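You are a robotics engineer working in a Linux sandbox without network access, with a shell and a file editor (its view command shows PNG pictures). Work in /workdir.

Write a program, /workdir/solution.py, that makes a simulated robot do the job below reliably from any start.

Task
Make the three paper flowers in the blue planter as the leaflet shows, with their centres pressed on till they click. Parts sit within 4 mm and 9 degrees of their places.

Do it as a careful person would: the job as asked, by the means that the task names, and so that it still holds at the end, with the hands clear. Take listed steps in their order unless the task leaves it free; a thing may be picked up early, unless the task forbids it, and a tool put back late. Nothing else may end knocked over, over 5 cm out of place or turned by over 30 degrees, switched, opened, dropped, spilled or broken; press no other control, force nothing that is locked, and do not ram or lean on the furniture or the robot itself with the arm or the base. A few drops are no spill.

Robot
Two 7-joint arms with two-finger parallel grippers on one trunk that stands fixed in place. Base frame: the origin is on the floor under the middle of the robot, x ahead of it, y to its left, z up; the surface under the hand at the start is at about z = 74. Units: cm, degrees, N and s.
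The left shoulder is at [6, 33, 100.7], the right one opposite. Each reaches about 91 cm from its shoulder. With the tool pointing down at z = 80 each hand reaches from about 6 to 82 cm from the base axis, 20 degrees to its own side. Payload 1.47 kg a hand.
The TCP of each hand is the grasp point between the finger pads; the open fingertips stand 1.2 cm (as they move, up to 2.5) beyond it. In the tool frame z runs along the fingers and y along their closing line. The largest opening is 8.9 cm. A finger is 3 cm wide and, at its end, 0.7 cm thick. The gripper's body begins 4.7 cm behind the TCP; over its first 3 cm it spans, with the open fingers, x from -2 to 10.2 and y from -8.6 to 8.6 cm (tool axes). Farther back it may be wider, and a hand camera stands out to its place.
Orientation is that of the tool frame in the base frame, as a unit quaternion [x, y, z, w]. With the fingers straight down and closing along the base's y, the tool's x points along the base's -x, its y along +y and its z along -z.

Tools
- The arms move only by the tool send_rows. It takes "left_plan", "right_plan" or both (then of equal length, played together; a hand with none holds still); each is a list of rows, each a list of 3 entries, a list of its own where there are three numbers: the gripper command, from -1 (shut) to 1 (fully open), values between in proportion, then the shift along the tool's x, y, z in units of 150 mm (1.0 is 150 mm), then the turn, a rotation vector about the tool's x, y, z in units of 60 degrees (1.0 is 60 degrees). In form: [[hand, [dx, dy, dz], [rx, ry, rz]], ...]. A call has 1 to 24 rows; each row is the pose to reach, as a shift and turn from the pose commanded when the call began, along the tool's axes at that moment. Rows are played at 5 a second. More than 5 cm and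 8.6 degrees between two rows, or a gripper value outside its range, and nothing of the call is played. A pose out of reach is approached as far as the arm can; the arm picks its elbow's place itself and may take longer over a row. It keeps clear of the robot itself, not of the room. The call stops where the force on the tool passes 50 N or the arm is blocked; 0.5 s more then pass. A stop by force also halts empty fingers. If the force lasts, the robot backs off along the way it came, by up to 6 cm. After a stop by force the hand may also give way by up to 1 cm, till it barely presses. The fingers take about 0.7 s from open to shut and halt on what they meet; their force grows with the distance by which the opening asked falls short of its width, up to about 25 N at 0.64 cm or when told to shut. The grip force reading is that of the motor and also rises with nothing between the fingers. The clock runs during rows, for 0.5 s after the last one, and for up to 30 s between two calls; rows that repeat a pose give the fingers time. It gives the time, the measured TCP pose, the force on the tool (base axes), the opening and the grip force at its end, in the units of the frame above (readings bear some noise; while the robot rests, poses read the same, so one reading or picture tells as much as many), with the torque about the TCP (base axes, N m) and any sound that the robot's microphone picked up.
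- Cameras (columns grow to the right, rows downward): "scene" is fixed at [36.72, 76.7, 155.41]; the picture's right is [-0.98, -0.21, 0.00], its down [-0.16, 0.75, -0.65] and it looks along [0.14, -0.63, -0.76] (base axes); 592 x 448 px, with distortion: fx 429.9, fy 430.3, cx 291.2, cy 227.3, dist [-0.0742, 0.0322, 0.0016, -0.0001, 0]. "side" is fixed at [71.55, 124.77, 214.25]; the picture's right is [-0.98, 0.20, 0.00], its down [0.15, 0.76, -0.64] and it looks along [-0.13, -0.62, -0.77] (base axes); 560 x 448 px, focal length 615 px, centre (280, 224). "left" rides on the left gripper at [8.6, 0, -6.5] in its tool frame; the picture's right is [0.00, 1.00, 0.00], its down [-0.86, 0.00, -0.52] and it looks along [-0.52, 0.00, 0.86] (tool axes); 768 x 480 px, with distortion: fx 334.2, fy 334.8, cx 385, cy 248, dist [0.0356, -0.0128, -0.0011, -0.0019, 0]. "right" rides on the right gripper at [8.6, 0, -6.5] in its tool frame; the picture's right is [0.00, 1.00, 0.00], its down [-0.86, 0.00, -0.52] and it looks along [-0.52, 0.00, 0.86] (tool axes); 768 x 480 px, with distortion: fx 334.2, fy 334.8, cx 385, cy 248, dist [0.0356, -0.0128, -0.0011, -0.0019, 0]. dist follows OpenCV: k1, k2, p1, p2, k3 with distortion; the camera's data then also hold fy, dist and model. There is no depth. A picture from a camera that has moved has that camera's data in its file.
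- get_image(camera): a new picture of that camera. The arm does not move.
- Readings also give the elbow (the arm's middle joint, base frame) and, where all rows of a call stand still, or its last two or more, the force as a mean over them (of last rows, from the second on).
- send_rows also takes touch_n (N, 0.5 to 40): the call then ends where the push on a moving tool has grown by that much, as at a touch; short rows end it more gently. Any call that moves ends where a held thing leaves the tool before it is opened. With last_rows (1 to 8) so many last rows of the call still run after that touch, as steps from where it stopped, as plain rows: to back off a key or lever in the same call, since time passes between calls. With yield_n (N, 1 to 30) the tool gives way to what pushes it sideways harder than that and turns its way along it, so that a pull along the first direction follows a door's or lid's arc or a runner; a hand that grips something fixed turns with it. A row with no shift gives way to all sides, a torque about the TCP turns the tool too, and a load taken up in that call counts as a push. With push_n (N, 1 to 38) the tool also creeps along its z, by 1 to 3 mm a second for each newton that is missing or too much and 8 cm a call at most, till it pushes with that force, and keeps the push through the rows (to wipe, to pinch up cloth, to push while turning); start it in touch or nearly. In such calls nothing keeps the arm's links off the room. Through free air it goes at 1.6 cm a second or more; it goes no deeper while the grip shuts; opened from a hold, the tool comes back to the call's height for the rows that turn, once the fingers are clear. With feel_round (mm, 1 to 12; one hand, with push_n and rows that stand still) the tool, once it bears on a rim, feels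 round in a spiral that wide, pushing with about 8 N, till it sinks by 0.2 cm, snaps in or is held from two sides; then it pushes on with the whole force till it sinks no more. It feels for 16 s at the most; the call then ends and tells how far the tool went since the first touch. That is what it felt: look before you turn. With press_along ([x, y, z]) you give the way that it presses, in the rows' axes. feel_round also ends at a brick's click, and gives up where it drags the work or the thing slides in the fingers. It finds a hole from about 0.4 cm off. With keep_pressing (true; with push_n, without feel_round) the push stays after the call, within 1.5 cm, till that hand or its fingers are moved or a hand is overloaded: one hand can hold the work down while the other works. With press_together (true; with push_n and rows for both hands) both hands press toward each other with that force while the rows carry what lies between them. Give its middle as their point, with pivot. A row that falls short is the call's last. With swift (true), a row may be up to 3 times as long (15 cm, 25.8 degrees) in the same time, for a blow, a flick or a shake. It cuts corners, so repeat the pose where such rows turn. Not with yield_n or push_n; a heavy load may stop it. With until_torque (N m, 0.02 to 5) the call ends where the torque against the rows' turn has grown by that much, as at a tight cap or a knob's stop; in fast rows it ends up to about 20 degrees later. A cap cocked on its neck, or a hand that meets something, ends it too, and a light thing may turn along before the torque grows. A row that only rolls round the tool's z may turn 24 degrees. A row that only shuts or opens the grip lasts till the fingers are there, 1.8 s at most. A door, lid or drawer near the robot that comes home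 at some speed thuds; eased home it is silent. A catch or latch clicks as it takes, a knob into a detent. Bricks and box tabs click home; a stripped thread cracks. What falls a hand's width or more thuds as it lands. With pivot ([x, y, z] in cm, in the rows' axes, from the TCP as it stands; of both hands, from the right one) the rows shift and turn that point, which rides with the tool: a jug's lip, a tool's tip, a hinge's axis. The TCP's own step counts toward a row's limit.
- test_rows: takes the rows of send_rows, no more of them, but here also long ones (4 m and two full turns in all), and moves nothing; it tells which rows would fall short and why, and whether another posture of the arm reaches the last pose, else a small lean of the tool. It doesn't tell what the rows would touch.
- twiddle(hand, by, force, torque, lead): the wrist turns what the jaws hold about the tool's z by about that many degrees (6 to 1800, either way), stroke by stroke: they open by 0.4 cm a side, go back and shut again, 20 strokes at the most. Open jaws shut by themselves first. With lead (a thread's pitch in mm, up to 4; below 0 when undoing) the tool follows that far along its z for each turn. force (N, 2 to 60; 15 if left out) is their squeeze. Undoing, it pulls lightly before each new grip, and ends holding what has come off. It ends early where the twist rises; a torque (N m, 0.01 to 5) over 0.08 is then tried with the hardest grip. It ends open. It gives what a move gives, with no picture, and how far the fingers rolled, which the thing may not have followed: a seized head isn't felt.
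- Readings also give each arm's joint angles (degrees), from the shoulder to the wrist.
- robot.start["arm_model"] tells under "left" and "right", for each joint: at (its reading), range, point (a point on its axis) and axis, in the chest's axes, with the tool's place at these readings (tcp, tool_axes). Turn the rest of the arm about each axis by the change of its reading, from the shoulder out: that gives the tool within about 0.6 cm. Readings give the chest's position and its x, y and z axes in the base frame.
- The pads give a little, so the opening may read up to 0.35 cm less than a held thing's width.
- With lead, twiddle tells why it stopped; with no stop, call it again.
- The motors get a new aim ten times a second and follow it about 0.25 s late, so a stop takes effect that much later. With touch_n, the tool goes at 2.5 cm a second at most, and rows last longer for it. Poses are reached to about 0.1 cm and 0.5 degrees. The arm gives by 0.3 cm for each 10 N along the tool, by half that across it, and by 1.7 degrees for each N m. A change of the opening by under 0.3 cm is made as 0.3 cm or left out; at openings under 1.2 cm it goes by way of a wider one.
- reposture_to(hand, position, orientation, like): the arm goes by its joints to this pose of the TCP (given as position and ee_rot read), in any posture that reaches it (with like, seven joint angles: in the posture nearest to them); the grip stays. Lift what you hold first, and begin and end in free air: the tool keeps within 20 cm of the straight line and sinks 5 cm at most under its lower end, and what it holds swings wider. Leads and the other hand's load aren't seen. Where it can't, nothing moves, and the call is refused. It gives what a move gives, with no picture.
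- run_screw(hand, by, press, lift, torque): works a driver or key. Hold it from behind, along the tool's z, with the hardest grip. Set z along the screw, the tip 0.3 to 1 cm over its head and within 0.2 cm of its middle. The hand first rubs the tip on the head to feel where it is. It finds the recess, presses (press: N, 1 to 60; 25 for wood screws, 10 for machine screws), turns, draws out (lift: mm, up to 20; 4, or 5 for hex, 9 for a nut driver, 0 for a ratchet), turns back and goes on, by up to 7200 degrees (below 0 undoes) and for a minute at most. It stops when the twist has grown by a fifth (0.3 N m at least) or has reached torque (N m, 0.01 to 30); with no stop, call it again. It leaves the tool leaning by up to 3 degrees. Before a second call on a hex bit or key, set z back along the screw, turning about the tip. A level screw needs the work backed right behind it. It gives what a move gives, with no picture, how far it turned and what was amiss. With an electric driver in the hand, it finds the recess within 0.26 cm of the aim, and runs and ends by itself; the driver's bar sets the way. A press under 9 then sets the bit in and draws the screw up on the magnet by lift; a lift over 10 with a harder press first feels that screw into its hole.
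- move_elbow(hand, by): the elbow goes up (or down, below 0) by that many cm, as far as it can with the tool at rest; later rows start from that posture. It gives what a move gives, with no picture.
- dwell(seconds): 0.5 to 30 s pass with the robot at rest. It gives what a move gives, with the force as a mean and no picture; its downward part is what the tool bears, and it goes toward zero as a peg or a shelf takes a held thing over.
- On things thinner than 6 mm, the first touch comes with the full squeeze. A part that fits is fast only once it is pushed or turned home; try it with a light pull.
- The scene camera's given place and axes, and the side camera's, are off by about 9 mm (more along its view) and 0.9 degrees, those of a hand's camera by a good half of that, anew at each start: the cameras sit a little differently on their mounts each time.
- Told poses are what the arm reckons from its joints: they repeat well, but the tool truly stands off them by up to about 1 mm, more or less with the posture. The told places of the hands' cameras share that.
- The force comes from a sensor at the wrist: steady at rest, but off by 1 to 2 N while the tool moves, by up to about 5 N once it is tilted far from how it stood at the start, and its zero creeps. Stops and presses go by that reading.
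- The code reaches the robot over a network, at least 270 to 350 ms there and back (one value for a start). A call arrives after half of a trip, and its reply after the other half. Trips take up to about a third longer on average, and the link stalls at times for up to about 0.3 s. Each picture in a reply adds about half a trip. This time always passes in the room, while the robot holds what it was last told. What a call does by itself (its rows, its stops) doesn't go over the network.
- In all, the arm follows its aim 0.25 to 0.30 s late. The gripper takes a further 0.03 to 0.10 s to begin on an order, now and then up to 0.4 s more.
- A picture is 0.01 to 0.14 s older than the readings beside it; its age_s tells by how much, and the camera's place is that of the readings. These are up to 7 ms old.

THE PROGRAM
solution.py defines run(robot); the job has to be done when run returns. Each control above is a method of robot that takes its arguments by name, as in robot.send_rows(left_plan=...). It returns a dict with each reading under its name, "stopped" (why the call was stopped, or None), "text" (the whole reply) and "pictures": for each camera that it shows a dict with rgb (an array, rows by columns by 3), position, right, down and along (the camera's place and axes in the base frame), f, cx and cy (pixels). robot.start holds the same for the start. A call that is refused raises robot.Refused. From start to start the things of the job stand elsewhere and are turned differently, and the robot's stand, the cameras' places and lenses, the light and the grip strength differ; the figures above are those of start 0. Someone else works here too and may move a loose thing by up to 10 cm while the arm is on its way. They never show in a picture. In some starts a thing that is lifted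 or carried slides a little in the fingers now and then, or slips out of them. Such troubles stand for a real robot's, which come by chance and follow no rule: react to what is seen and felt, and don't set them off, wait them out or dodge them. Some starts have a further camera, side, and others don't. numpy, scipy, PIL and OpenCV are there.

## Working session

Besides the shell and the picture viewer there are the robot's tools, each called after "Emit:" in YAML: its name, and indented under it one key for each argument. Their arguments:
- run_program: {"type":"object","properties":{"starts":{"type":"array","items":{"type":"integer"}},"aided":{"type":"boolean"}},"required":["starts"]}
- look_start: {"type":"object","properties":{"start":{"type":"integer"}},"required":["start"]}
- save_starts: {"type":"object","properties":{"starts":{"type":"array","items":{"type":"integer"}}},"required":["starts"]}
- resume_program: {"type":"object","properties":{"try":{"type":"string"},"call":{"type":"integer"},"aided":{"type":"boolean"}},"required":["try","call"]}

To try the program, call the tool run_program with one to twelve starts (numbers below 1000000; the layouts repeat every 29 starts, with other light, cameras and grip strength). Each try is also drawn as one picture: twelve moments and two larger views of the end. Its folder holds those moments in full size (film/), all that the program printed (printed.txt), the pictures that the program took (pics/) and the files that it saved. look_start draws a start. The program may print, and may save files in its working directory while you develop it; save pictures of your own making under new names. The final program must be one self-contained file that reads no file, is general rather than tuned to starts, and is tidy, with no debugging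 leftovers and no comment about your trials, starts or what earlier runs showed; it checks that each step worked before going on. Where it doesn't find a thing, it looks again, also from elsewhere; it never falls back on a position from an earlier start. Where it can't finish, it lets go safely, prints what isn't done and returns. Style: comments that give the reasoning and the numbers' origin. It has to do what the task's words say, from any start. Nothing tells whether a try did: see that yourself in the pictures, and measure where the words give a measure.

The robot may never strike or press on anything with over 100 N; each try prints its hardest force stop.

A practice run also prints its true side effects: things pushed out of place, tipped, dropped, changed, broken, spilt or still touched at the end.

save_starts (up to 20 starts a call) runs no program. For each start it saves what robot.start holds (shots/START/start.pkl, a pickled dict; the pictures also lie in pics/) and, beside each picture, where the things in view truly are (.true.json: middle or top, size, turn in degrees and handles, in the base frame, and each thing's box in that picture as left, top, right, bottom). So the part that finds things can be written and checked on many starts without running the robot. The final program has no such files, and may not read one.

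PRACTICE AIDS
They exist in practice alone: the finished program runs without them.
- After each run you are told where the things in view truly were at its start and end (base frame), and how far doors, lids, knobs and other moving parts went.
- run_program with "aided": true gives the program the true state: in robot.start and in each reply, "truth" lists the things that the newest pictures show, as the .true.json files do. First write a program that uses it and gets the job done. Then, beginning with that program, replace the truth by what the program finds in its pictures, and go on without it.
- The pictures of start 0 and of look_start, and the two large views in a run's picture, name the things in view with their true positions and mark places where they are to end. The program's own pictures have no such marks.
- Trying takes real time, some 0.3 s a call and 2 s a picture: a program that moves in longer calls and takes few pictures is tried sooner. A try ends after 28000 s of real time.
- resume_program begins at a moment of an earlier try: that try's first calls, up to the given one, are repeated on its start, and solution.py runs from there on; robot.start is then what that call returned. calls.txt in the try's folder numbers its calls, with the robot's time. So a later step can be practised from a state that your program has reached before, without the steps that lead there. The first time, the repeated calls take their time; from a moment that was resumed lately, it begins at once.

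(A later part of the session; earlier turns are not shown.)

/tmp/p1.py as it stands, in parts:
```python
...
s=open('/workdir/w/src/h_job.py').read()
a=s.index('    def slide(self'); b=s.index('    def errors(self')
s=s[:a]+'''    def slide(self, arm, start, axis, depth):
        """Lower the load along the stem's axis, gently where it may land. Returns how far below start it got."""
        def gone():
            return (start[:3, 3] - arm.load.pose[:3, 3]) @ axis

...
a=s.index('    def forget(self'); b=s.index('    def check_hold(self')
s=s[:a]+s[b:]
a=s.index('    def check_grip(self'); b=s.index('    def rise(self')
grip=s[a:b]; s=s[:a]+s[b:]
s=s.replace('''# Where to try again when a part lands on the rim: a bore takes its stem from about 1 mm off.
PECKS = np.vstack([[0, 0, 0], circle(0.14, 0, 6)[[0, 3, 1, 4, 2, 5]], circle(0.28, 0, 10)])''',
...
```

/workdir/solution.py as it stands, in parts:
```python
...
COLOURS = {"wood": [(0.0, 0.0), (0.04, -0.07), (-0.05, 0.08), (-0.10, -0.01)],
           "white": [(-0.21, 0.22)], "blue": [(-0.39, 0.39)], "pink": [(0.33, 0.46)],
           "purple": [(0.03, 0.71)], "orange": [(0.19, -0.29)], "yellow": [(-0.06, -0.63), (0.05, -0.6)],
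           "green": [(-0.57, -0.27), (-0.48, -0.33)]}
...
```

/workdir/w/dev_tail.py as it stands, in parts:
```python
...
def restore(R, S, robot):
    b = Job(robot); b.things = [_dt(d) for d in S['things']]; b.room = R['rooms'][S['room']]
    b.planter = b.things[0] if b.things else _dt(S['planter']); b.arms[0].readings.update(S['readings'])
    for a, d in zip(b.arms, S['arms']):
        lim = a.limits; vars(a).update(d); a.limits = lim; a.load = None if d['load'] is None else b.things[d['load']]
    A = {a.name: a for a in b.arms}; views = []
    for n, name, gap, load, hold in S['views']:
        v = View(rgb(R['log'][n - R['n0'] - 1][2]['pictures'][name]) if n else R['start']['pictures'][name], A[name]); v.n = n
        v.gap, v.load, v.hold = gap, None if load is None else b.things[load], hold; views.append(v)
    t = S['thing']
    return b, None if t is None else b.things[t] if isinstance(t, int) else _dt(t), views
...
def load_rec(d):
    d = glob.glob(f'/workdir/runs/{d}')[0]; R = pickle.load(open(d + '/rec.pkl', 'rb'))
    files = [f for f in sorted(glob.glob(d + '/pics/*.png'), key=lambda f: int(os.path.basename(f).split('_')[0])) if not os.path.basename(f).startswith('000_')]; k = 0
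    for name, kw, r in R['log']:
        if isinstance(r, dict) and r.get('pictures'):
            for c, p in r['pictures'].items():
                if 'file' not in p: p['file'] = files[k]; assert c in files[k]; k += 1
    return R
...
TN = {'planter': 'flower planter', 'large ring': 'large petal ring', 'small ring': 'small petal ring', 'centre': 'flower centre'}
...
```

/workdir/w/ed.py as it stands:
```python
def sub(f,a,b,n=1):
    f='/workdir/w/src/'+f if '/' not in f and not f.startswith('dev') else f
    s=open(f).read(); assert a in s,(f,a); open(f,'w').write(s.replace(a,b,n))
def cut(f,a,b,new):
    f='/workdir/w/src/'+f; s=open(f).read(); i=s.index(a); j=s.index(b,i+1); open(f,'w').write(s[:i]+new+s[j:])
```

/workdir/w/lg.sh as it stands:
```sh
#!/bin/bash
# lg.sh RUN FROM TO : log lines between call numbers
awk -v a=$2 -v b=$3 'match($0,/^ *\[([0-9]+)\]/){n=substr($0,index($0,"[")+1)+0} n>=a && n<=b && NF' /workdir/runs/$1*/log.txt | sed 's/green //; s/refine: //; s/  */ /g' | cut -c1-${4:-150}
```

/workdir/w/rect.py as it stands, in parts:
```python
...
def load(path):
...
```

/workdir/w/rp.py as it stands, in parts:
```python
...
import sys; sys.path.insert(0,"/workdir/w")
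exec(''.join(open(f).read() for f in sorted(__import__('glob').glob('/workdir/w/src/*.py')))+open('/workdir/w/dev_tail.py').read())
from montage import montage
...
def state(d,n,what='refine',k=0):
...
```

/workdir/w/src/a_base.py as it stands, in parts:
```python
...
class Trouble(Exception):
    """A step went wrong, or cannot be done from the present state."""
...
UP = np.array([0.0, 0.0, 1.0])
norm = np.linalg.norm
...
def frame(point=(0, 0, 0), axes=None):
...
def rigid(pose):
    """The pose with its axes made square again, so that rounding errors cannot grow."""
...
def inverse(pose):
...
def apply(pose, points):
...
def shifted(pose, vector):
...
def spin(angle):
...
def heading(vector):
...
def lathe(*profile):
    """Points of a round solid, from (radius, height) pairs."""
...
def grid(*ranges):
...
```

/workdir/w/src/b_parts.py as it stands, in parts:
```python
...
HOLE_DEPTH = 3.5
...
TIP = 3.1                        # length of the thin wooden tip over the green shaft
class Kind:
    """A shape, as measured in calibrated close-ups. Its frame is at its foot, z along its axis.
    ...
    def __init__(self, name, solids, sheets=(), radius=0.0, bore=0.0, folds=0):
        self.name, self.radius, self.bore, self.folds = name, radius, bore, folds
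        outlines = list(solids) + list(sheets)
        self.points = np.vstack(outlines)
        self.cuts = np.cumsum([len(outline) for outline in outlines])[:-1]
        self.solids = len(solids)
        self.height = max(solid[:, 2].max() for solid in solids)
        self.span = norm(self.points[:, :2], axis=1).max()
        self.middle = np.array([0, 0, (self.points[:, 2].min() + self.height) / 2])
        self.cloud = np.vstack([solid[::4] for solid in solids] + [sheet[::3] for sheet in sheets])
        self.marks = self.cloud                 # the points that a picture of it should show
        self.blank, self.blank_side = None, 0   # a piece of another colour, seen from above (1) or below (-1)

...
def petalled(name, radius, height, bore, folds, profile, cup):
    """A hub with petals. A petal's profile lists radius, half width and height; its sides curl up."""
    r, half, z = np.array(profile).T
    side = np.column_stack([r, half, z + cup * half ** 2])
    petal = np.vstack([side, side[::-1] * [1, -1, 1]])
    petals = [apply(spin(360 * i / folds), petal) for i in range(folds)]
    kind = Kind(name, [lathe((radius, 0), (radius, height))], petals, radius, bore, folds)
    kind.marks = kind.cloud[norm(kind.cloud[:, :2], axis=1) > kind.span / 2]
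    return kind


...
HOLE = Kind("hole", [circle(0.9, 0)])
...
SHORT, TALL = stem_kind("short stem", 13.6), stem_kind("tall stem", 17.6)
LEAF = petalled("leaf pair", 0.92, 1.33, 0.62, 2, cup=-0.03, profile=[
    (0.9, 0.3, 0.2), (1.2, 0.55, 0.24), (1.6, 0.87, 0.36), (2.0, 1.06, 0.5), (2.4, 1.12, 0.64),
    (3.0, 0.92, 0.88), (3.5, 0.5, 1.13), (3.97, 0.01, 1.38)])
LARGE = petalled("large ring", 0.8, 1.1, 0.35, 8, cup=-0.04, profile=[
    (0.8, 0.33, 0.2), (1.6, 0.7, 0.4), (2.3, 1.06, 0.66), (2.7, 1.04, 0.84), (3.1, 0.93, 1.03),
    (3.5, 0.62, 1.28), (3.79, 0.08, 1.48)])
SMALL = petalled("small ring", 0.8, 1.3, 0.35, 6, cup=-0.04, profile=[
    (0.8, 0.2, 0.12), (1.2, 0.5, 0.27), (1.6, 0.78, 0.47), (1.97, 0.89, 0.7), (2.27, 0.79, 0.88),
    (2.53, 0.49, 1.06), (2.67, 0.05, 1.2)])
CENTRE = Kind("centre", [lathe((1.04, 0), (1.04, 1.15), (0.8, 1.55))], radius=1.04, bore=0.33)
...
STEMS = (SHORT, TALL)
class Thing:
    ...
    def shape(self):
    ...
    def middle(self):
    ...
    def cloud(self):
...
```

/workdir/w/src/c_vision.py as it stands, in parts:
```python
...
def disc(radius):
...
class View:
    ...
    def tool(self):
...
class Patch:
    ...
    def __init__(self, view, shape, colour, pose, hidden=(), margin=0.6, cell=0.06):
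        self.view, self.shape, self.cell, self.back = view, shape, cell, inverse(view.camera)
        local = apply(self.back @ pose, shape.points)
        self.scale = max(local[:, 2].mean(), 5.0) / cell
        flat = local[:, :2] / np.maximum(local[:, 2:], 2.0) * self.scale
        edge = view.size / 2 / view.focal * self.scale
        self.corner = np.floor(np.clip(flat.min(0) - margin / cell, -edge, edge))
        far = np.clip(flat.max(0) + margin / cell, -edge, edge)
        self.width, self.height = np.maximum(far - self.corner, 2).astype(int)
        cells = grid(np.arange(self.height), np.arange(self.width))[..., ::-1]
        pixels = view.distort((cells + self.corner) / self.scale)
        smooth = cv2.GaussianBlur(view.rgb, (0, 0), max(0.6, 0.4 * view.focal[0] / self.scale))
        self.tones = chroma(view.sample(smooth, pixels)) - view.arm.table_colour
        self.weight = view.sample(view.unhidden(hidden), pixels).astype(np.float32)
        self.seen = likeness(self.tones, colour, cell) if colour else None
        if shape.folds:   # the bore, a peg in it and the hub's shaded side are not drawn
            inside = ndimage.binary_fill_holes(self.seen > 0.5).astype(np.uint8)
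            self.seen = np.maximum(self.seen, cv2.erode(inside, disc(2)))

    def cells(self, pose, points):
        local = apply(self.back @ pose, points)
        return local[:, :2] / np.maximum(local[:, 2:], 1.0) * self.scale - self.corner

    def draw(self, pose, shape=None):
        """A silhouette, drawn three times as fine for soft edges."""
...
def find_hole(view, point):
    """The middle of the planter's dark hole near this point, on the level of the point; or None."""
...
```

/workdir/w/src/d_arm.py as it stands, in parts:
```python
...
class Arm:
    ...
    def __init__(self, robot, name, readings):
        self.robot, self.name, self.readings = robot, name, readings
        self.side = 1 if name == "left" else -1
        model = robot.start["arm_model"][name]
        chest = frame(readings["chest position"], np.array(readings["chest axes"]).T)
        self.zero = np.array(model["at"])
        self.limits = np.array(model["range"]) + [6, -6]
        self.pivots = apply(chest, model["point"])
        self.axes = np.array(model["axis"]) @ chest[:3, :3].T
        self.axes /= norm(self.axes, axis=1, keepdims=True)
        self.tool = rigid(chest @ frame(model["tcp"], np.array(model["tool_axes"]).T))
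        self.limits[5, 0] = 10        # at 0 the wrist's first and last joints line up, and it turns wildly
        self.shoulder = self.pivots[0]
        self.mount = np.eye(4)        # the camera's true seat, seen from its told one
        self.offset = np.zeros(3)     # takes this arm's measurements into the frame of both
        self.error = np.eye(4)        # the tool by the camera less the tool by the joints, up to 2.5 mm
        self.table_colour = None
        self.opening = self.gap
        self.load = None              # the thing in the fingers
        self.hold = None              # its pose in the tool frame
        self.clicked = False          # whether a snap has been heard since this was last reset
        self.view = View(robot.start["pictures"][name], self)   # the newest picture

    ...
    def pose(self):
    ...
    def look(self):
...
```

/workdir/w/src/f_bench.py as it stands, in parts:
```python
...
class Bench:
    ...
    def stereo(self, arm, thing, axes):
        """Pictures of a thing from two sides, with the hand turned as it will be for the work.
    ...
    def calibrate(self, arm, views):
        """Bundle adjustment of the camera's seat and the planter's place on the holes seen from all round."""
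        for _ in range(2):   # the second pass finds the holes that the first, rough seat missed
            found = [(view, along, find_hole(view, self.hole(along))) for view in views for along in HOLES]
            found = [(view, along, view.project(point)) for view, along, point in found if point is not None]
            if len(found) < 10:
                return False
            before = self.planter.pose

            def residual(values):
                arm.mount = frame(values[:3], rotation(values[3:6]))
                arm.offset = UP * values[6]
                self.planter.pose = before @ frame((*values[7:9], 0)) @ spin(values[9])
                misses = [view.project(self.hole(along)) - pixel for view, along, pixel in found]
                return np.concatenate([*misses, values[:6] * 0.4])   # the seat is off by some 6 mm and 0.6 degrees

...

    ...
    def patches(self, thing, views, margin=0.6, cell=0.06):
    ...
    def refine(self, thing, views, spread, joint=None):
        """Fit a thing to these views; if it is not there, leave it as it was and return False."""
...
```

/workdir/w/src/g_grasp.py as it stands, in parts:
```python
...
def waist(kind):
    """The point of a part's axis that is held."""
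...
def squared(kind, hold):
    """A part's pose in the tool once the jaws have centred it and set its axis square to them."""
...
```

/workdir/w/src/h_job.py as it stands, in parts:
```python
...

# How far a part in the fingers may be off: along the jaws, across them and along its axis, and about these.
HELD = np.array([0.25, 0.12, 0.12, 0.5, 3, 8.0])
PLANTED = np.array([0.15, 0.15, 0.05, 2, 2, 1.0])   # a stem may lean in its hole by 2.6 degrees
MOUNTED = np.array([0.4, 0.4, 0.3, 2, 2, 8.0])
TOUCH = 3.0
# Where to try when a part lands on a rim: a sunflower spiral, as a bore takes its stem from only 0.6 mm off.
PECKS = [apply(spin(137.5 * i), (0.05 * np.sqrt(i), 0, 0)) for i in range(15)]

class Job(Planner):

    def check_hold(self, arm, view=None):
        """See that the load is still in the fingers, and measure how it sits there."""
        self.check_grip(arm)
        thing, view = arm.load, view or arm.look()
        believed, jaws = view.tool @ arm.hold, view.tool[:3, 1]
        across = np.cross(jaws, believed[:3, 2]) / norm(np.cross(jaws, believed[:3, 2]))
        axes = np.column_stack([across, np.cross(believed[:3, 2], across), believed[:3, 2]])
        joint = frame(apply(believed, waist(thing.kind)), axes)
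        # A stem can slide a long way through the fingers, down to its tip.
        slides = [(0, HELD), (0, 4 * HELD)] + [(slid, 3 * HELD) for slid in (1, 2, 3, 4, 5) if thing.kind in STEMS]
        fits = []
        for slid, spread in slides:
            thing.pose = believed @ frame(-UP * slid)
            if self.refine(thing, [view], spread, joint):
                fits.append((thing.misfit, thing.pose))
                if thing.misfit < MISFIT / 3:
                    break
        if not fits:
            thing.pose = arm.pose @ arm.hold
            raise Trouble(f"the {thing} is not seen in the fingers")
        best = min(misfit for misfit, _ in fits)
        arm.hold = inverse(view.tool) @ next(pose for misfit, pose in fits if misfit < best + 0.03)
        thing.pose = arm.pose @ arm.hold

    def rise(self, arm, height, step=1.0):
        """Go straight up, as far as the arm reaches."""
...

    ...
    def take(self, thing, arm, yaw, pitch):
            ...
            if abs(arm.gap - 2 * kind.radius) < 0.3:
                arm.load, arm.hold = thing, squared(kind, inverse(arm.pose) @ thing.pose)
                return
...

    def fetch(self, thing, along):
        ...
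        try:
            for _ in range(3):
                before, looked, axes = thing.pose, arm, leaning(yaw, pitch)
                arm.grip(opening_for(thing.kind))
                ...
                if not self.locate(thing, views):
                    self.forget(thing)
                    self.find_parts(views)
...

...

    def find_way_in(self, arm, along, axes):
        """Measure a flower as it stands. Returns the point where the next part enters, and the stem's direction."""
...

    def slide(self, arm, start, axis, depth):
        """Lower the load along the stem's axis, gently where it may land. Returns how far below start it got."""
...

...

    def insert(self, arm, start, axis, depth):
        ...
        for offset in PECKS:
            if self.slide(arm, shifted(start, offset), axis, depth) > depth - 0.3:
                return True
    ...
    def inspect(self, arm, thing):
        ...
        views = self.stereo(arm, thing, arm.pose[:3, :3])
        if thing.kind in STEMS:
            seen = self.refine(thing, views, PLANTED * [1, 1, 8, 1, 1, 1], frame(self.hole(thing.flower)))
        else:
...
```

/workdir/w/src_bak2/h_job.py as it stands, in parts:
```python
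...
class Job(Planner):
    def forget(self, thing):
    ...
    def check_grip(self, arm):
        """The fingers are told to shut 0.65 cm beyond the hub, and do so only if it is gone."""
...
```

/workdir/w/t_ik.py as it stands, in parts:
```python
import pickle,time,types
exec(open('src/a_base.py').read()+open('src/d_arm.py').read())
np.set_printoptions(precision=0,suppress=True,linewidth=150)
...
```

```bash
cd /workdir/w; cat > /tmp/p.py <<'EOF'
exec(open('/workdir/w/ed.py').read())
cut('c_vision.py','        if shape.folds:   # the bore','\n    def cells(self','''        if shape.core:
            self.weight *= 1 - self.draw(pose, shape.core)
''')
sub('b_parts.py','''        self.blank, self.blank_side = None, 0''','''        self.core = None                        # a piece that is left out when it is compared with a picture
        self.blank, self.blank_side = None, 0''')
sub('b_parts.py','''    kind.marks = kind.cloud[norm''','''    kind.core = Kind("hub", [lathe((radius - 0.1, 0.2), (radius - 0.1, height))])   # bore, peg and shaded side
    kind.marks = kind.cloud[norm''')
sub('d_arm.py','''        self.hold = None              # its pose in the tool frame
''','''        self.hold = None              # its pose in the tool frame
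        self.grasped = None           # the same as it was when taken, or after it last slid
''')
cut('h_job.py','# How far a part in the fingers','TOUCH =','''# How far a part in the fingers may be off: along the jaws, across them and along its axis, and about these.
FIRM = np.array([0.1, 0.08, 0.04, 0.2, 0.3, 3.0])
SLID = np.array([0.5, 0.3, 0.3, 1, 6, 16.0])
PLANTED = np.array([0.15, 0.15, 0.15, 2, 2, 6.0])   # a stem may lean in its hole by 2.6 degrees
# From this depth on a part is past the last rim that it can land on, and falls home if it is let go.
THREADED = {SHORT: 0.7, TALL: 0.7, LEAF: TIP + 0.7, LARGE: 0.7, SMALL: 0.7, CENTRE: 0.3}
''')
cut('h_job.py','    def check_hold(self','    def rise(self','''    def check_hold(self, arm, view=None):
        """See that the load is still in the fingers, and measure how it sits there. One picture tells
        little of a tilt, so the part counts as sitting as it was grasped unless it has plainly slid."""
        self.check_grip(arm)
        thing, view = arm.load, view or arm.look()
        believed, jaws = view.tool @ arm.grasped, view.tool[:3, 1]
        across = np.cross(jaws, believed[:3, 2]) / norm(np.cross(jaws, believed[:3, 2]))
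        axes = np.column_stack([across, np.cross(believed[:3, 2], across), believed[:3, 2]])
        joint = frame(apply(believed, waist(thing.kind)), axes)
        # A stem can slide a long way through the fingers, down to its tip.
        guesses = [(0, FIRM), (0, SLID)] + [(slid, SLID) for slid in (1, 2, 3, 4, 5) if thing.kind in STEMS]
        best = np.inf
        for slid, spread in guesses:
            thing.pose = believed @ frame(-UP * slid)
            if best > 0.05 and self.refine(thing, [view], spread, joint) and thing.misfit < best - 0.05:
                best, arm.hold = thing.misfit, inverse(view.tool) @ thing.pose
                arm.grasped = arm.grasped if spread is FIRM else arm.hold
        thing.pose = arm.pose @ arm.hold
        if best == np.inf:
            raise Trouble(f"the {thing} is not seen in the fingers")

''')
sub('h_job.py',"arm.load, arm.hold = thing, squared(kind, inverse(arm.pose) @ thing.pose)","arm.load = thing\n                arm.hold = arm.grasped = squared(kind, inverse(arm.pose) @ thing.pose)")
cut('h_job.py','    def find_way_in(self','    def slide(self','''    def pivot(self, along):
        """The point about which a stem leans in its hole."""
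        return self.hole(along) - UP * HOLE_DEPTH / 2

    def measure(self, thing, views):
        """Fit a mounted part, on its seat or else at the height where it was last known."""
        before, seat, fits = thing.pose, self.seat(thing.kind, thing.flower), []
        for height in [seat[2, 3]] + [before[2, 3]] * bool(before[2, 3] > seat[2, 3] + 0.5):
            thing.pose = frame((*seat[:2, 3], height)) @ spin(heading(before[:, 0]))
            if self.refine(thing, views, PLANTED, frame(self.pivot(thing.flower))):
                fits.append((thing.misfit, thing.pose))
        thing.pose = min(fits, key=lambda found: found[0])[1] if fits else before
        return bool(fits)

    def find_way_in(self, arm, along, axes):
        """Measure a flower as it stands. Returns the point where the next part enters, and the stem's direction."""
        flower, hole = self.flower(along), self.hole(along)
        if not flower:
            views = self.stereo(arm, Thing(HOLE, "dark", frame(hole)), axes)
            found = [find_hole(view, hole) for view in views]
            if all(point is not None for point in found):
                return np.mean(found, axis=0), UP, views
            raise Trouble("the hole is not where it was")
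        stem = flower[0]
        top = stem if flower[-1].kind is LEAF else flower[-1]
        views = self.stereo(arm, top, axes)
        if not self.measure(top, views):
            raise Trouble(f"the {top} is not where it was")
        axis = stem.pose[:3, 2] if top is stem else top.middle - self.pivot(along)
        axis = axis / norm(axis)
        height = self.seat(stem.kind, along)[2, 3] + stem.kind.height
        return top.middle + axis * (height - top.middle[2]), axis, views

''')
sub('h_job.py',"depth) > depth - 0.3:","depth) > THREADED[arm.load.kind]:")
sub('h_job.py','''        for _ in range(3):
            berths =''','''        for _ in range(2):
            berths =''')
cut('h_job.py','        if thing.kind in STEMS:\n            seen =','            self.forget(thing)','        if not self.measure(thing, views):\n')
sub('dev_tail.py',"a.limits = lim;","a.limits = lim; a.hold = a.hold if a.hold is None else rigid(a.hold); a.grasped = a.hold if a.grasped is None else a.grasped;")
EOF
python /tmp/p.py; cat > /tmp/q.py <<'EOF'
exec(open('/workdir/w/rp.py').read())
R=load_rec('024_start2')
for n in (235,376,411,445,477,516,669,703,737,784):
    job,t,v,m=state(R,n); arm=v[0].arm; arm.readings['truth']=R['log'][n-1][2]['truth']; job.check_hold(arm,v[0])
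print([S['n'] for S in R['snaps'] if S['what']=='add'])
EOF
python /tmp/q.py | sed 's/  */ /g' | grep -v check_hold; ./mk.sh 024_start2 500
```

```text
[235] refine: 1v green leaf pair [ 68.16 -35.58 76.87] y59 t0 mf 0.00 | err [-0.04 -0.09 -0.03] yaw -0 tilt 0
[376] refine: 1v pink large ring [52.4 46.75 77.66] y3 t1 mf 0.06 | err [ 0. -0.04 -0.09] yaw -1 tilt 1
[376] refine: 1v pink large ring [52.43 46.76 77.7 ] y4 t1 mf 0.05 | err [ 0.02 -0.03 -0.05] yaw -0 tilt 1
[411] refine: 1v purple large ring [76.06 44.57 77.72] y-0 t0 mf 0.10 | err [ 0.06 -0.13 -0.03] yaw -0 tilt 0
[411] refine: 1v purple large ring [76.07 44.56 77.74] y0 t1 mf 0.10 | err [ 0.06 -0.13 -0.01] yaw 0 tilt 0
[445] refine: 1v white small ring [ 70.41 -10.39 77.84] y40 t0 mf 0.00 | err [ 0.01 -0.08 -0.01] yaw 0 tilt 0
[477] refine: 1v white small ring [ 78.91 -14.54 77.84] y51 t0 mf 0.02 | err [ 0.01 -0.14 0.09] yaw 0 tilt 0
[516] refine: 1v orange small ring [ 57.04 -10.21 77.82] y51 t0 mf 0.00 | err [ 0.04 -0.11 0.07] yaw -0 tilt 0
[669] refine: 1v orange small ring [38.11 -0.1 77.24] y-13 t1 mf 0.04 | err [ 0.01 -0.11 0.19] yaw -3 tilt 0
[703] refine: 1v orange small ring [38.04 -0.08 77.08] y-23 t0 mf 0.07 | err [ 0.15 -0.08 0.03] yaw 1 tilt 0
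[703] refine: 1v orange small ring [38.01 0.1 76.79] y-23 t5 mf 0.05 | err [ 0.12 0.04 -0.26] yaw 1 tilt 0
[737] refine: 1v orange small ring [37.9 -0.22 76.99] y-39 t0 mf 0.04 | err [-0. -0.03 0.04] yaw -0 tilt 0
[784] refine: 1v orange small ring [37.24 15.03 77.02] y37 t1 mf 0.01 | err [-0.05 -0.07 0.07] yaw -0 tilt 0
[59, 95, 142, 178, 222, 259, 326, 362, 397, 431, 463, 500]
```

Emit:
resume_program:
  try: "024_start2"
  call: 500
  aided: true

```text
start 2: the program ran to its end; ended at 1210 s after 196 calls; force stops 0; side effects: flowers centre1 is still touched; picture: runs/025_start2/film.png
truly, at the start (base frame, cm): flower planter middle [55.8, 11.6, 76.3], turned -86.0 degrees; short stem middle [54.9, 33.5, 81.6], turned 90.0 degrees; leaf pair middle [62.8, -25.5, 75.5], turned -54.0 degrees; large petal ring middle [42.7, 34.2, 74.7], turned 140.0 degrees; small petal ring middle [70.4, -10.3, 75.4], turned 161.0 degrees; tall stem middle [76.1, 33.5, 83.6], turned 90.0 degrees; leaf pair middle [68.1, -35.4, 74.7], turned -121.0 degrees; large petal ring middle [76.1, 44.5, 75.5], turned 90.0 degrees; small petal ring middle [57.0, -10.2, 75.4], turned -129.0 degrees; short stem middle [65.5, 33.5, 81.6], turned 90.0 degrees; leaf pair middle [77.9, -28.0, 75.2], turned -77.0 degrees; large petal ring middle [52.5, 46.8, 75.6], turned 137.0 degrees; small petal ring middle [78.9, -14.4, 75.4], turned -129.0 degrees; flower centre middle [62.5, -2.0, 75.2], turned 35.0 degrees; flower centre middle [63.6, 10.7, 74.8], turned -32.0 degrees; flower centre middle [70.6, 25.1, 74.8], turned -130.0 degrees
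truly, at the end (base frame, cm): flower planter middle [55.8, 11.6, 76.3], turned -86.0 degrees; short stem middle [56.3, 2.9, 82.0], turned 42.0 degrees; leaf pair middle [56.3, 2.9, 81.2], turned 129.0 degrees; large petal ring middle [56.3, 2.9, 86.4], turned 93.0 degrees; small petal ring middle [56.3, 2.8, 87.5], turned -146.0 degrees; tall stem middle [55.8, 11.7, 84.0], turned 68.0 degrees; leaf pair middle [55.1, 20.3, 81.2], turned -51.0 degrees; large petal ring middle [55.8, 11.6, 90.4], turned 48.0 degrees; small petal ring middle [55.8, 11.7, 91.5], turned -147.0 degrees; short stem middle [55.2, 20.4, 82.0], turned 26.0 degrees; leaf pair middle [55.9, 11.6, 81.2], turned -48.0 degrees; large petal ring middle [55.2, 20.3, 86.4], turned 95.0 degrees; small petal ring middle [55.2, 20.3, 87.5], turned -27.0 degrees; flower centre middle [56.3, 2.9, 89.0], turned 66.0 degrees; flower centre middle [34.4, -2.1, 78.0], turned -50.0 degrees; flower centre middle [55.2, 20.4, 89.0], turned -161.0 degrees
Trying again: no place from which the left arm can look at the yellow centre.
Trying again: no place from which the left arm can look at the yellow centre.
Trying again: no place from which the left arm can look at the yellow centre.
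Trying again: no place from which the left arm can look at the yellow centre.
Trying again: no room to lay down the yellow centre.
Trying again: no room to lay down the yellow centre.
cut short
calls 696 cpu 32
```

```bash
cd /workdir/w; ./lg.sh 025 520 700 135 | grep -v check_hold | tail -62
```

```text
[572] take: gap 2.09 above plan 0.03 F [ 0.3 -0.3 2.6]
[574] 1v yellow centre [38.36 -0.65 76.85] y-9 t0 mf 0.03 | err [ 0.05 -0.15 -0.05] yaw 0 tilt 0
[579] 2v white small ring [56.35 2.89 86.93] y93 t1 mf 0.15 | err [ 0.05 -0.01 0.08] yaw -1 tilt 0
[579] find_way_in: entry [56.35 2.9 88.8 ] less hole [-0.02 0.11] axis [-0. 0.01 1. ]
[579] 1v yellow centre [61.45 8.08 91.95] y-6 t0 mf 0.01 | err [ 0.05 -0.02 -0.05] yaw 0 tilt 0
[581] 1v yellow centre [56.36 2.9 91.37] y-8 t0 mf 0.00 | err [ 0.06 -0.09 -0.03] yaw 0 tilt 1
[583] 1v yellow centre [56.35 2.87 89.56] y-6 t1 mf 0.01 | err [ 0.05 -0.13 -0.04] yaw 0 tilt 1
[586] slide: gone 0.62/0.60 F [0. 0.2 0.5]
[592] 2v yellow centre [56.31 2.83 87.9 ] y9 t2 mf 0.20 | err [-0.01 -0.09 -0.3 ] yaw 0 tilt 0
[592] inspect: yellow centre errors [-0.3 0.07 0. ] clock 1024.0 cpu 12
[592] choose: yellow centre [64. 11.] cost 4.6 left (60, -38, True)
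Trying again: no place from which the left arm can look at the yellow centre.
[593] choose: yellow centre [71. 25.] cost 2.8 left (135, -38, True)
[602] 2v yellow centre [70.65 25.04 74. ] y-14 t0 mf 0.18 | err [ 0.05 -0.06 0. ] yaw 0 tilt 0
[602] choose: yellow centre [71. 25.] cost 2.8 left (135, -25, True)
[604] 1v yellow centre [70.66 25.03 74. ] y-14 t0 mf 0.01 | err [ 0.06 -0.07 0. ] yaw 0 tilt 0
[608] take: gap 2.09 above plan -0.06 F [ 0. -0.2 -0.3]
[610] 1v yellow centre [70.76 24.96 77.03] y-14 t0 mf 0.09 | err [ 0.16 -0.14 0.03] yaw 0 tilt 0
[610] 1v yellow centre [70.76 25.01 76.75] y1 t9 mf 0.10 | err [ 0.06 -0.01 -0.26] yaw 0 tilt 0
[614] 2v white small ring [55.25 20.3 86.97] y153 t1 mf 0.17 | err [ 0.04 -0.09 0.12] yaw 0 tilt 0
[614] find_way_in: entry [55.24 20.3 88.8 ] less hole [-0.01 -0.06] axis [-0. -0.01 1. ]
[614] 1v yellow centre [48.39 22.09 92.02] y-43 t0 mf 0.11 | err [ 0.29 -0.11 -0.08] yaw 0 tilt 0
[614] 1v yellow centre [48.29 22.4 91.55] y-15 t14 mf 0.06 | err [ 0.3 0.03 -0.57] yaw 0 tilt 0
[616] 1v yellow centre [55.09 20.22 91.36] y-50 t1 mf 0.00 | err [ 0.09 -0.08 0.06] yaw 0 tilt 1
[618] 1v yellow centre [55.17 20.33 89.58] y-48 t0 mf 0.02 | err [ 0.07 -0.08 -0.02] yaw 0 tilt 0
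[621] slide: gone 0.61/0.60 F [0.1 0. 0.2]
[627] 2v yellow centre [55.12 20.34 87.8 ] y-51 t1 mf 0.15 | err [-0.07 -0.07 -0.4 ] yaw 0 tilt 0
[627] inspect: yellow centre errors [-0.4 0.13 0. ] clock 1083.7 cpu 21
[627] choose: yellow centre [64. 11.] cost 6.9 left (60, -38, True)
Trying again: no place from which the left arm can look at the yellow centre.
[628] choose: yellow centre [64. 11.] cost 9.9 left (60, -38, True)
Trying again: no place from which the left arm can look at the yellow centre.
[629] choose: yellow centre [64. 11.] cost 12.9 left (60, -38, True)
Trying again: no place from which the left arm can look at the yellow centre.
[630] choose: yellow centre [64. 11.] cost 14.9 left (210, 15, False)
[636] 2v yellow centre [63.68 10.61 74. ] y15 t0 mf 0.10 | err [ 0.08 -0.09 0. ] yaw 0 tilt 0
[636] choose: yellow centre [64. 11.] cost 14.8 left (210, 15, False)
[640] 1v yellow centre [63.78 10.67 74. ] y16 t0 mf 0.00 | err [ 0.18 -0.04 -0. ] yaw 0 tilt 0
[644] take: gap 2.04 above plan 0.05 F [0.3 0.2 0.7]
[646] 1v yellow centre [63.81 10.55 76.87] y17 t0 mf 0.03 | err [ 0.11 -0.05 -0.13] yaw 0 tilt 0
[657] 2v yellow centre [37.35 0.35 74.65] y66 t90 mf 0.13 | err [ 0.18 -0.07 -0.15] yaw 0 tilt 0
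[657] lay_down: done
[657] choose: yellow centre [38. 0.] cost 10.1 left (150, 25, False)
[662] 2v yellow centre [37.39 0.26 74.68] y71 t90 mf 0.13 | err [ 0.24 -0.11 -0.12] yaw 0 tilt 0
[662] choose: yellow centre [38. -0.] cost 10.8 left (150, 25, False)
[664] 1v yellow centre [37.59 0.14 74.66] y69 t90 mf 0.02 | err [ 0.44 -0.25 -0.14] yaw 0 tilt 0
[668] take: gap 2.09 above plan -0.01 F [0.4 0.4 1. ]
[670] 1v yellow centre [37.51 0.22 77.58] y60 t90 mf 0.19 | err [ 0.21 -0.38 -0.21] yaw 0 tilt 0
[670] 1v yellow centre [36.87 0.6 77.09] y57 t76 mf 0.12 | err [-0.42 0.08 -0.52] yaw 0 tilt 0
[681] 2v yellow centre [33.83 -2.6 75.02] y126 t90 mf 0.03 | err [ 0.08 -0.13 0.02] yaw 0 tilt 85
[681] lay_down: done
[681] choose: yellow centre [34. -2.] cost 9.8 right (210, 25, False)
[688] 2v yellow centre [33.69 -2.65 75.02] y129 t90 mf 0.04 | err [-0.09 -0.14 0.02] yaw 0 tilt 85
[688] choose: yellow centre [34. -2.] cost 9.6 right (225, 25, False)
[690] 1v yellow centre [33.76 -2.62 75.02] y128 t90 mf 0.01 | err [-0.01 -0.12 0.02] yaw 0 tilt 85
[694] take: gap 2.09 above plan 0.07 F [1. 0. 1.1]
[696] 1v yellow centre [33.76 -2.62 77.95] y135 t90 mf 0.06 | err [-0.07 0.05 -0.05] yaw 0 tilt 85
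[696] 1v yellow centre [33.33 -3.04 77.73] y134 t91 mf 0.05 | err [-0.49 -0.39 -0.28] yaw 0 tilt 85
Trying again: no room to lay down the yellow centre.
Trying again: no room to lay down the yellow centre.
cut short
calls 696 cpu 32
```

```bash
cd /workdir/w; cat > /tmp/q.py <<'EOF'
exec(open('/workdir/w/rp.py').read())
fits('025_start2',[592,627,602,657,681,614,670,579],z=4)
EOF
python /tmp/q.py >/dev/null; python -c "
import cv2; a=cv2.imread('/workdir/w/a.png'); print(a.shape)"
```

```text
(300, 1200, 3)Traceback (most recent call last):
  File "/tmp/q.py", line 2, in <module>
    fits('025_start2',[592,627,602,657,681,614,670,579],z=4)
    ~~~~^^^^^^^^^^^^^^^^^^^^^^^^^^^^^^^^^^^^^^^^^^^^^^^^^^^^
  File "<string>", line 33, in fits
  File "<string>", line 1721, in load_rec
AssertionError
```

View /workdir/w/a.png

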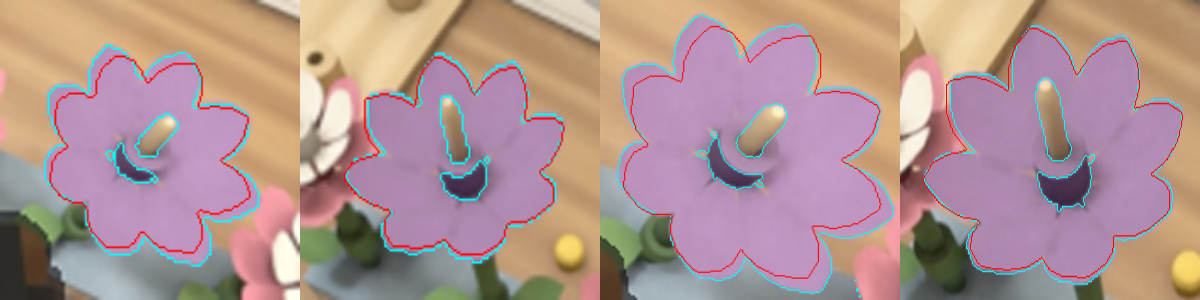

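```bash
cd /workdir/w; ls ../runs/025_start2/pics | grep png | head -8 | tr '\n' ' '; ls ../runs/025_start2/pics | grep -c png; python - <<'EOF'
import pickle
R=pickle.load(open('/workdir/runs/025_start2/rec.pkl','rb')); print(sum(len(r.get('pictures') or {}) for _,_,r in R['log']), [(i,list(r['pictures'])) for i,(_,_,r) in enumerate(R['log'],501) if r.get('pictures')][:4])
EOF
```

```text
554_right.png 559_right.png 561_right.png 564_right.png 570_right.png 573_right.png 576_right.png 578_right.png 53
52 [(505, ['right']), (507, ['right']), (510, ['right']), (516, ['right'])]
```

```bash
cd /workdir/w; python - <<'EOF'
exec(open('ed.py').read())
sub('dev_tail.py',"startswith('000_')]; k = 0","startswith('000_')]\n    k = len(files) - sum(len(r.get('pictures') or {}) for _, _, r in R['log'])")
EOF
python /tmp/q.py >/dev/null
```

```text
(no output)
```

View /workdir/w/a.png

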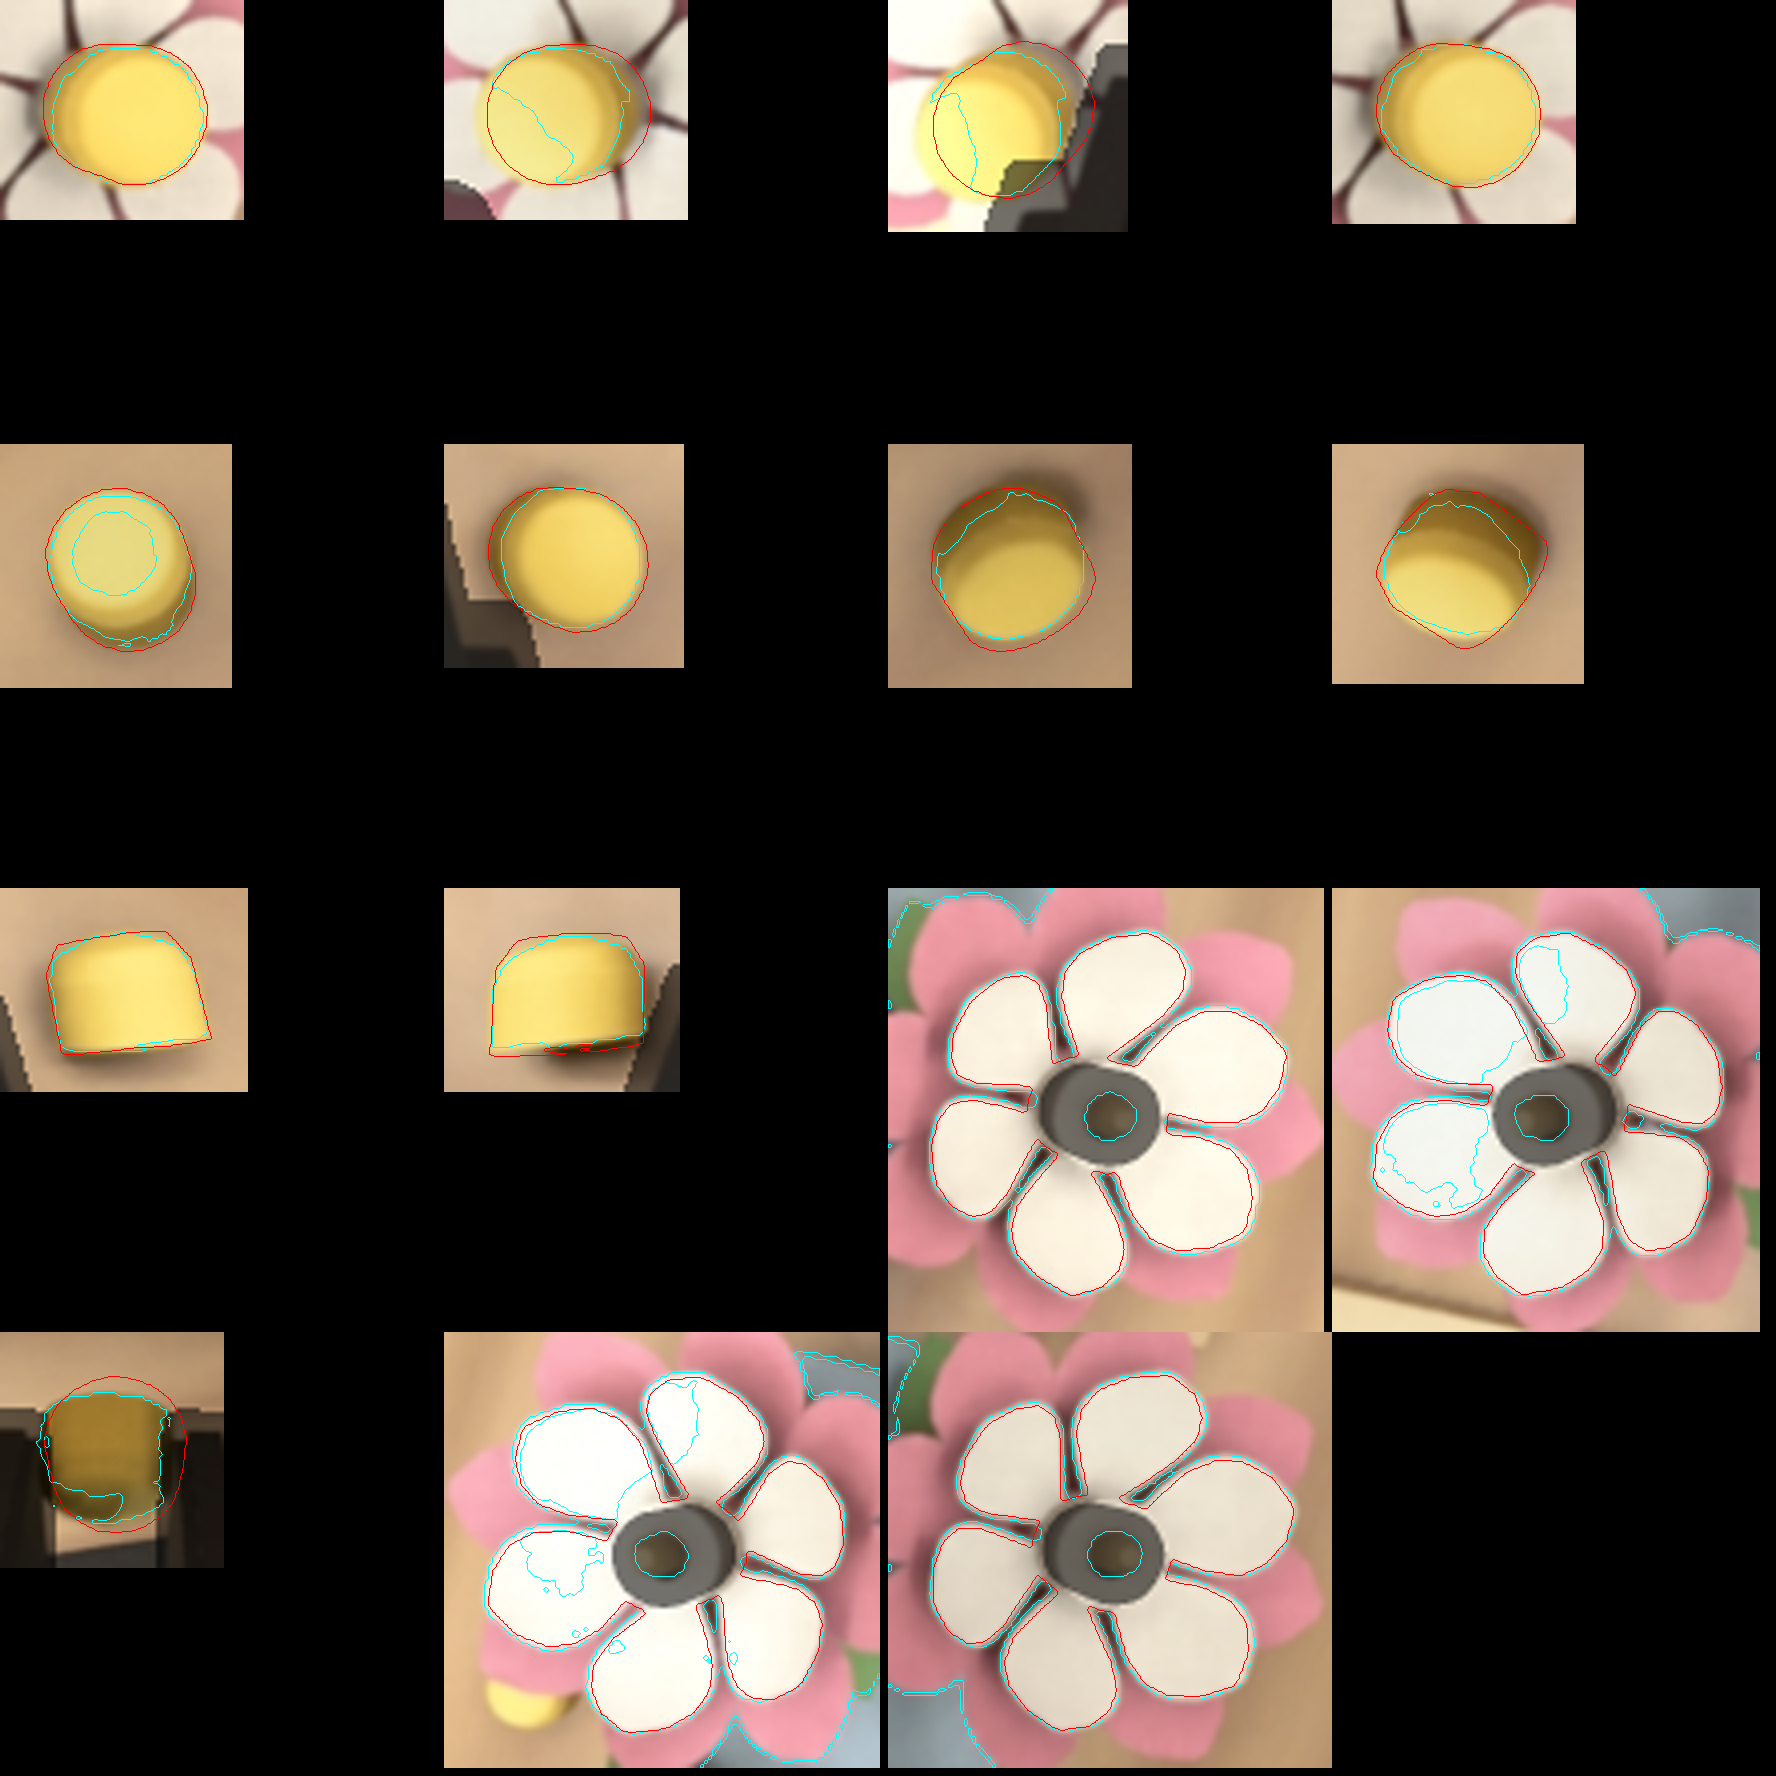

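```bash
cd /workdir/w; cat > col2.py <<'EOF'
exec(open('/workdir/w/rp.py').read())
import collections
data=collections.defaultdict(list)
for run in sys.argv[1:]:
    R=load_rec(run)
    if 'snaps' not in R: continue
    for S in R['snaps']:
        if S['what']!='refine': continue
        try: job,t,v,m=state(R,S['n'],k=[s for s in R['snaps'] if s['n']==S['n'] and s['what']=='refine'].index(S))
        except Exception as e: continue
        T=R['log'][S['n']-R['n0']-1][2].get('truth') or []
        c=[u for u in T if u['name']==TN.get(t.kind.name,t.kind.name)]
        if not c: continue
        mid=apply(t.pose,UP*c[0]['size'][2]/2); u=min(c,key=lambda u:norm(mid-u['centre']))
        if norm(mid-u['centre'])>0.25 or abs(u['tilt']-t.tilt)>6: continue
        t.pose=shifted(t.pose,u['centre']-mid)
        for p in job.patches(t,v):
            d=p.draw(t.pose)>0.5; ins=(cv2.erode(d.astype(np.uint8),disc(2))>0)&(p.weight>0.99)
            x=p.tones[ins]; 
            if len(x): data[t.colour].append(x[np.random.randint(len(x),size=min(len(x),300))])
            if t.flower is None and v[0].load is None and t.kind not in STEMS:
                out=(cv2.dilate(d.astype(np.uint8),disc(3))==0)&(p.weight>0.99); x=p.tones[out]
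                if len(x): data['near_'+t.colour].append(x[np.random.randint(len(x),size=min(len(x),300))])
    print(run,{k:len(v) for k,v in data.items()},[a.table_colour for a in job.arms])
pickle.dump({k:np.vstack(v) for k,v in data.items()},open('col2.pkl','wb'))
EOF
python col2.py 017_start3 019_start3 022_start1 023_start2 024_start2 025_start2 | tail -1 | cut -c1-400
cat > col3.py <<'EOF'
import pickle,numpy as np,matplotlib; matplotlib.use('Agg'); import matplotlib.pyplot as P
exec(''.join(open(f).read() for f in sorted(__import__('glob').glob('/workdir/w/src/[abc]*.py'))))
D=pickle.load(open('col2.pkl','rb')); f,A=P.subplots(2,3,figsize=(15,10))
for a,c in zip(A.ravel(),['yellow','white','orange','pink','purple','green']):
    n=D['near_'+c]; a.scatter(n[:,0],n[:,1],s=1,c='0.7'); x=D[c]; a.scatter(x[:,0],x[:,1],s=1,c=x[:,2],vmin=-1.5,vmax=1,cmap='jet'); a.set_title(c); a.set_xlim(-.8,.7); a.set_ylim(-1,.9); a.grid()
    for k,v in COLOURS.items():
        for p in v: a.text(*p,'+'+k[:2])
P.tight_layout(); P.savefig('a.png',dpi=80)
EOF
python col3.py
```

```text
025_start2 {'green': 173, 'near_green': 46, 'pink': 44, 'near_pink': 30, 'purple': 24, 'near_purple': 13, 'white': 44, 'near_white': 30, 'orange': 56, 'near_orange': 46, 'yellow': 52, 'near_yellow': 40} [array([ 0.29, -0.38,  4.86,  0.  ], dtype=float32), array([ 0.28, -0.38,  4.88,  0.  ], dtype=float32)]Traceback (most recent call last):
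  File "/workdir/w/col3.py", line 1, in <module>
    import pickle,numpy as np,matplotlib; matplotlib.use('Agg'); import matplotlib.pyplot as P
    ^^^^^^^^^^^^^^^^^^^^^^^^^^^^^^^^^^^^
ModuleNotFoundError: No module named 'matplotlib'
```

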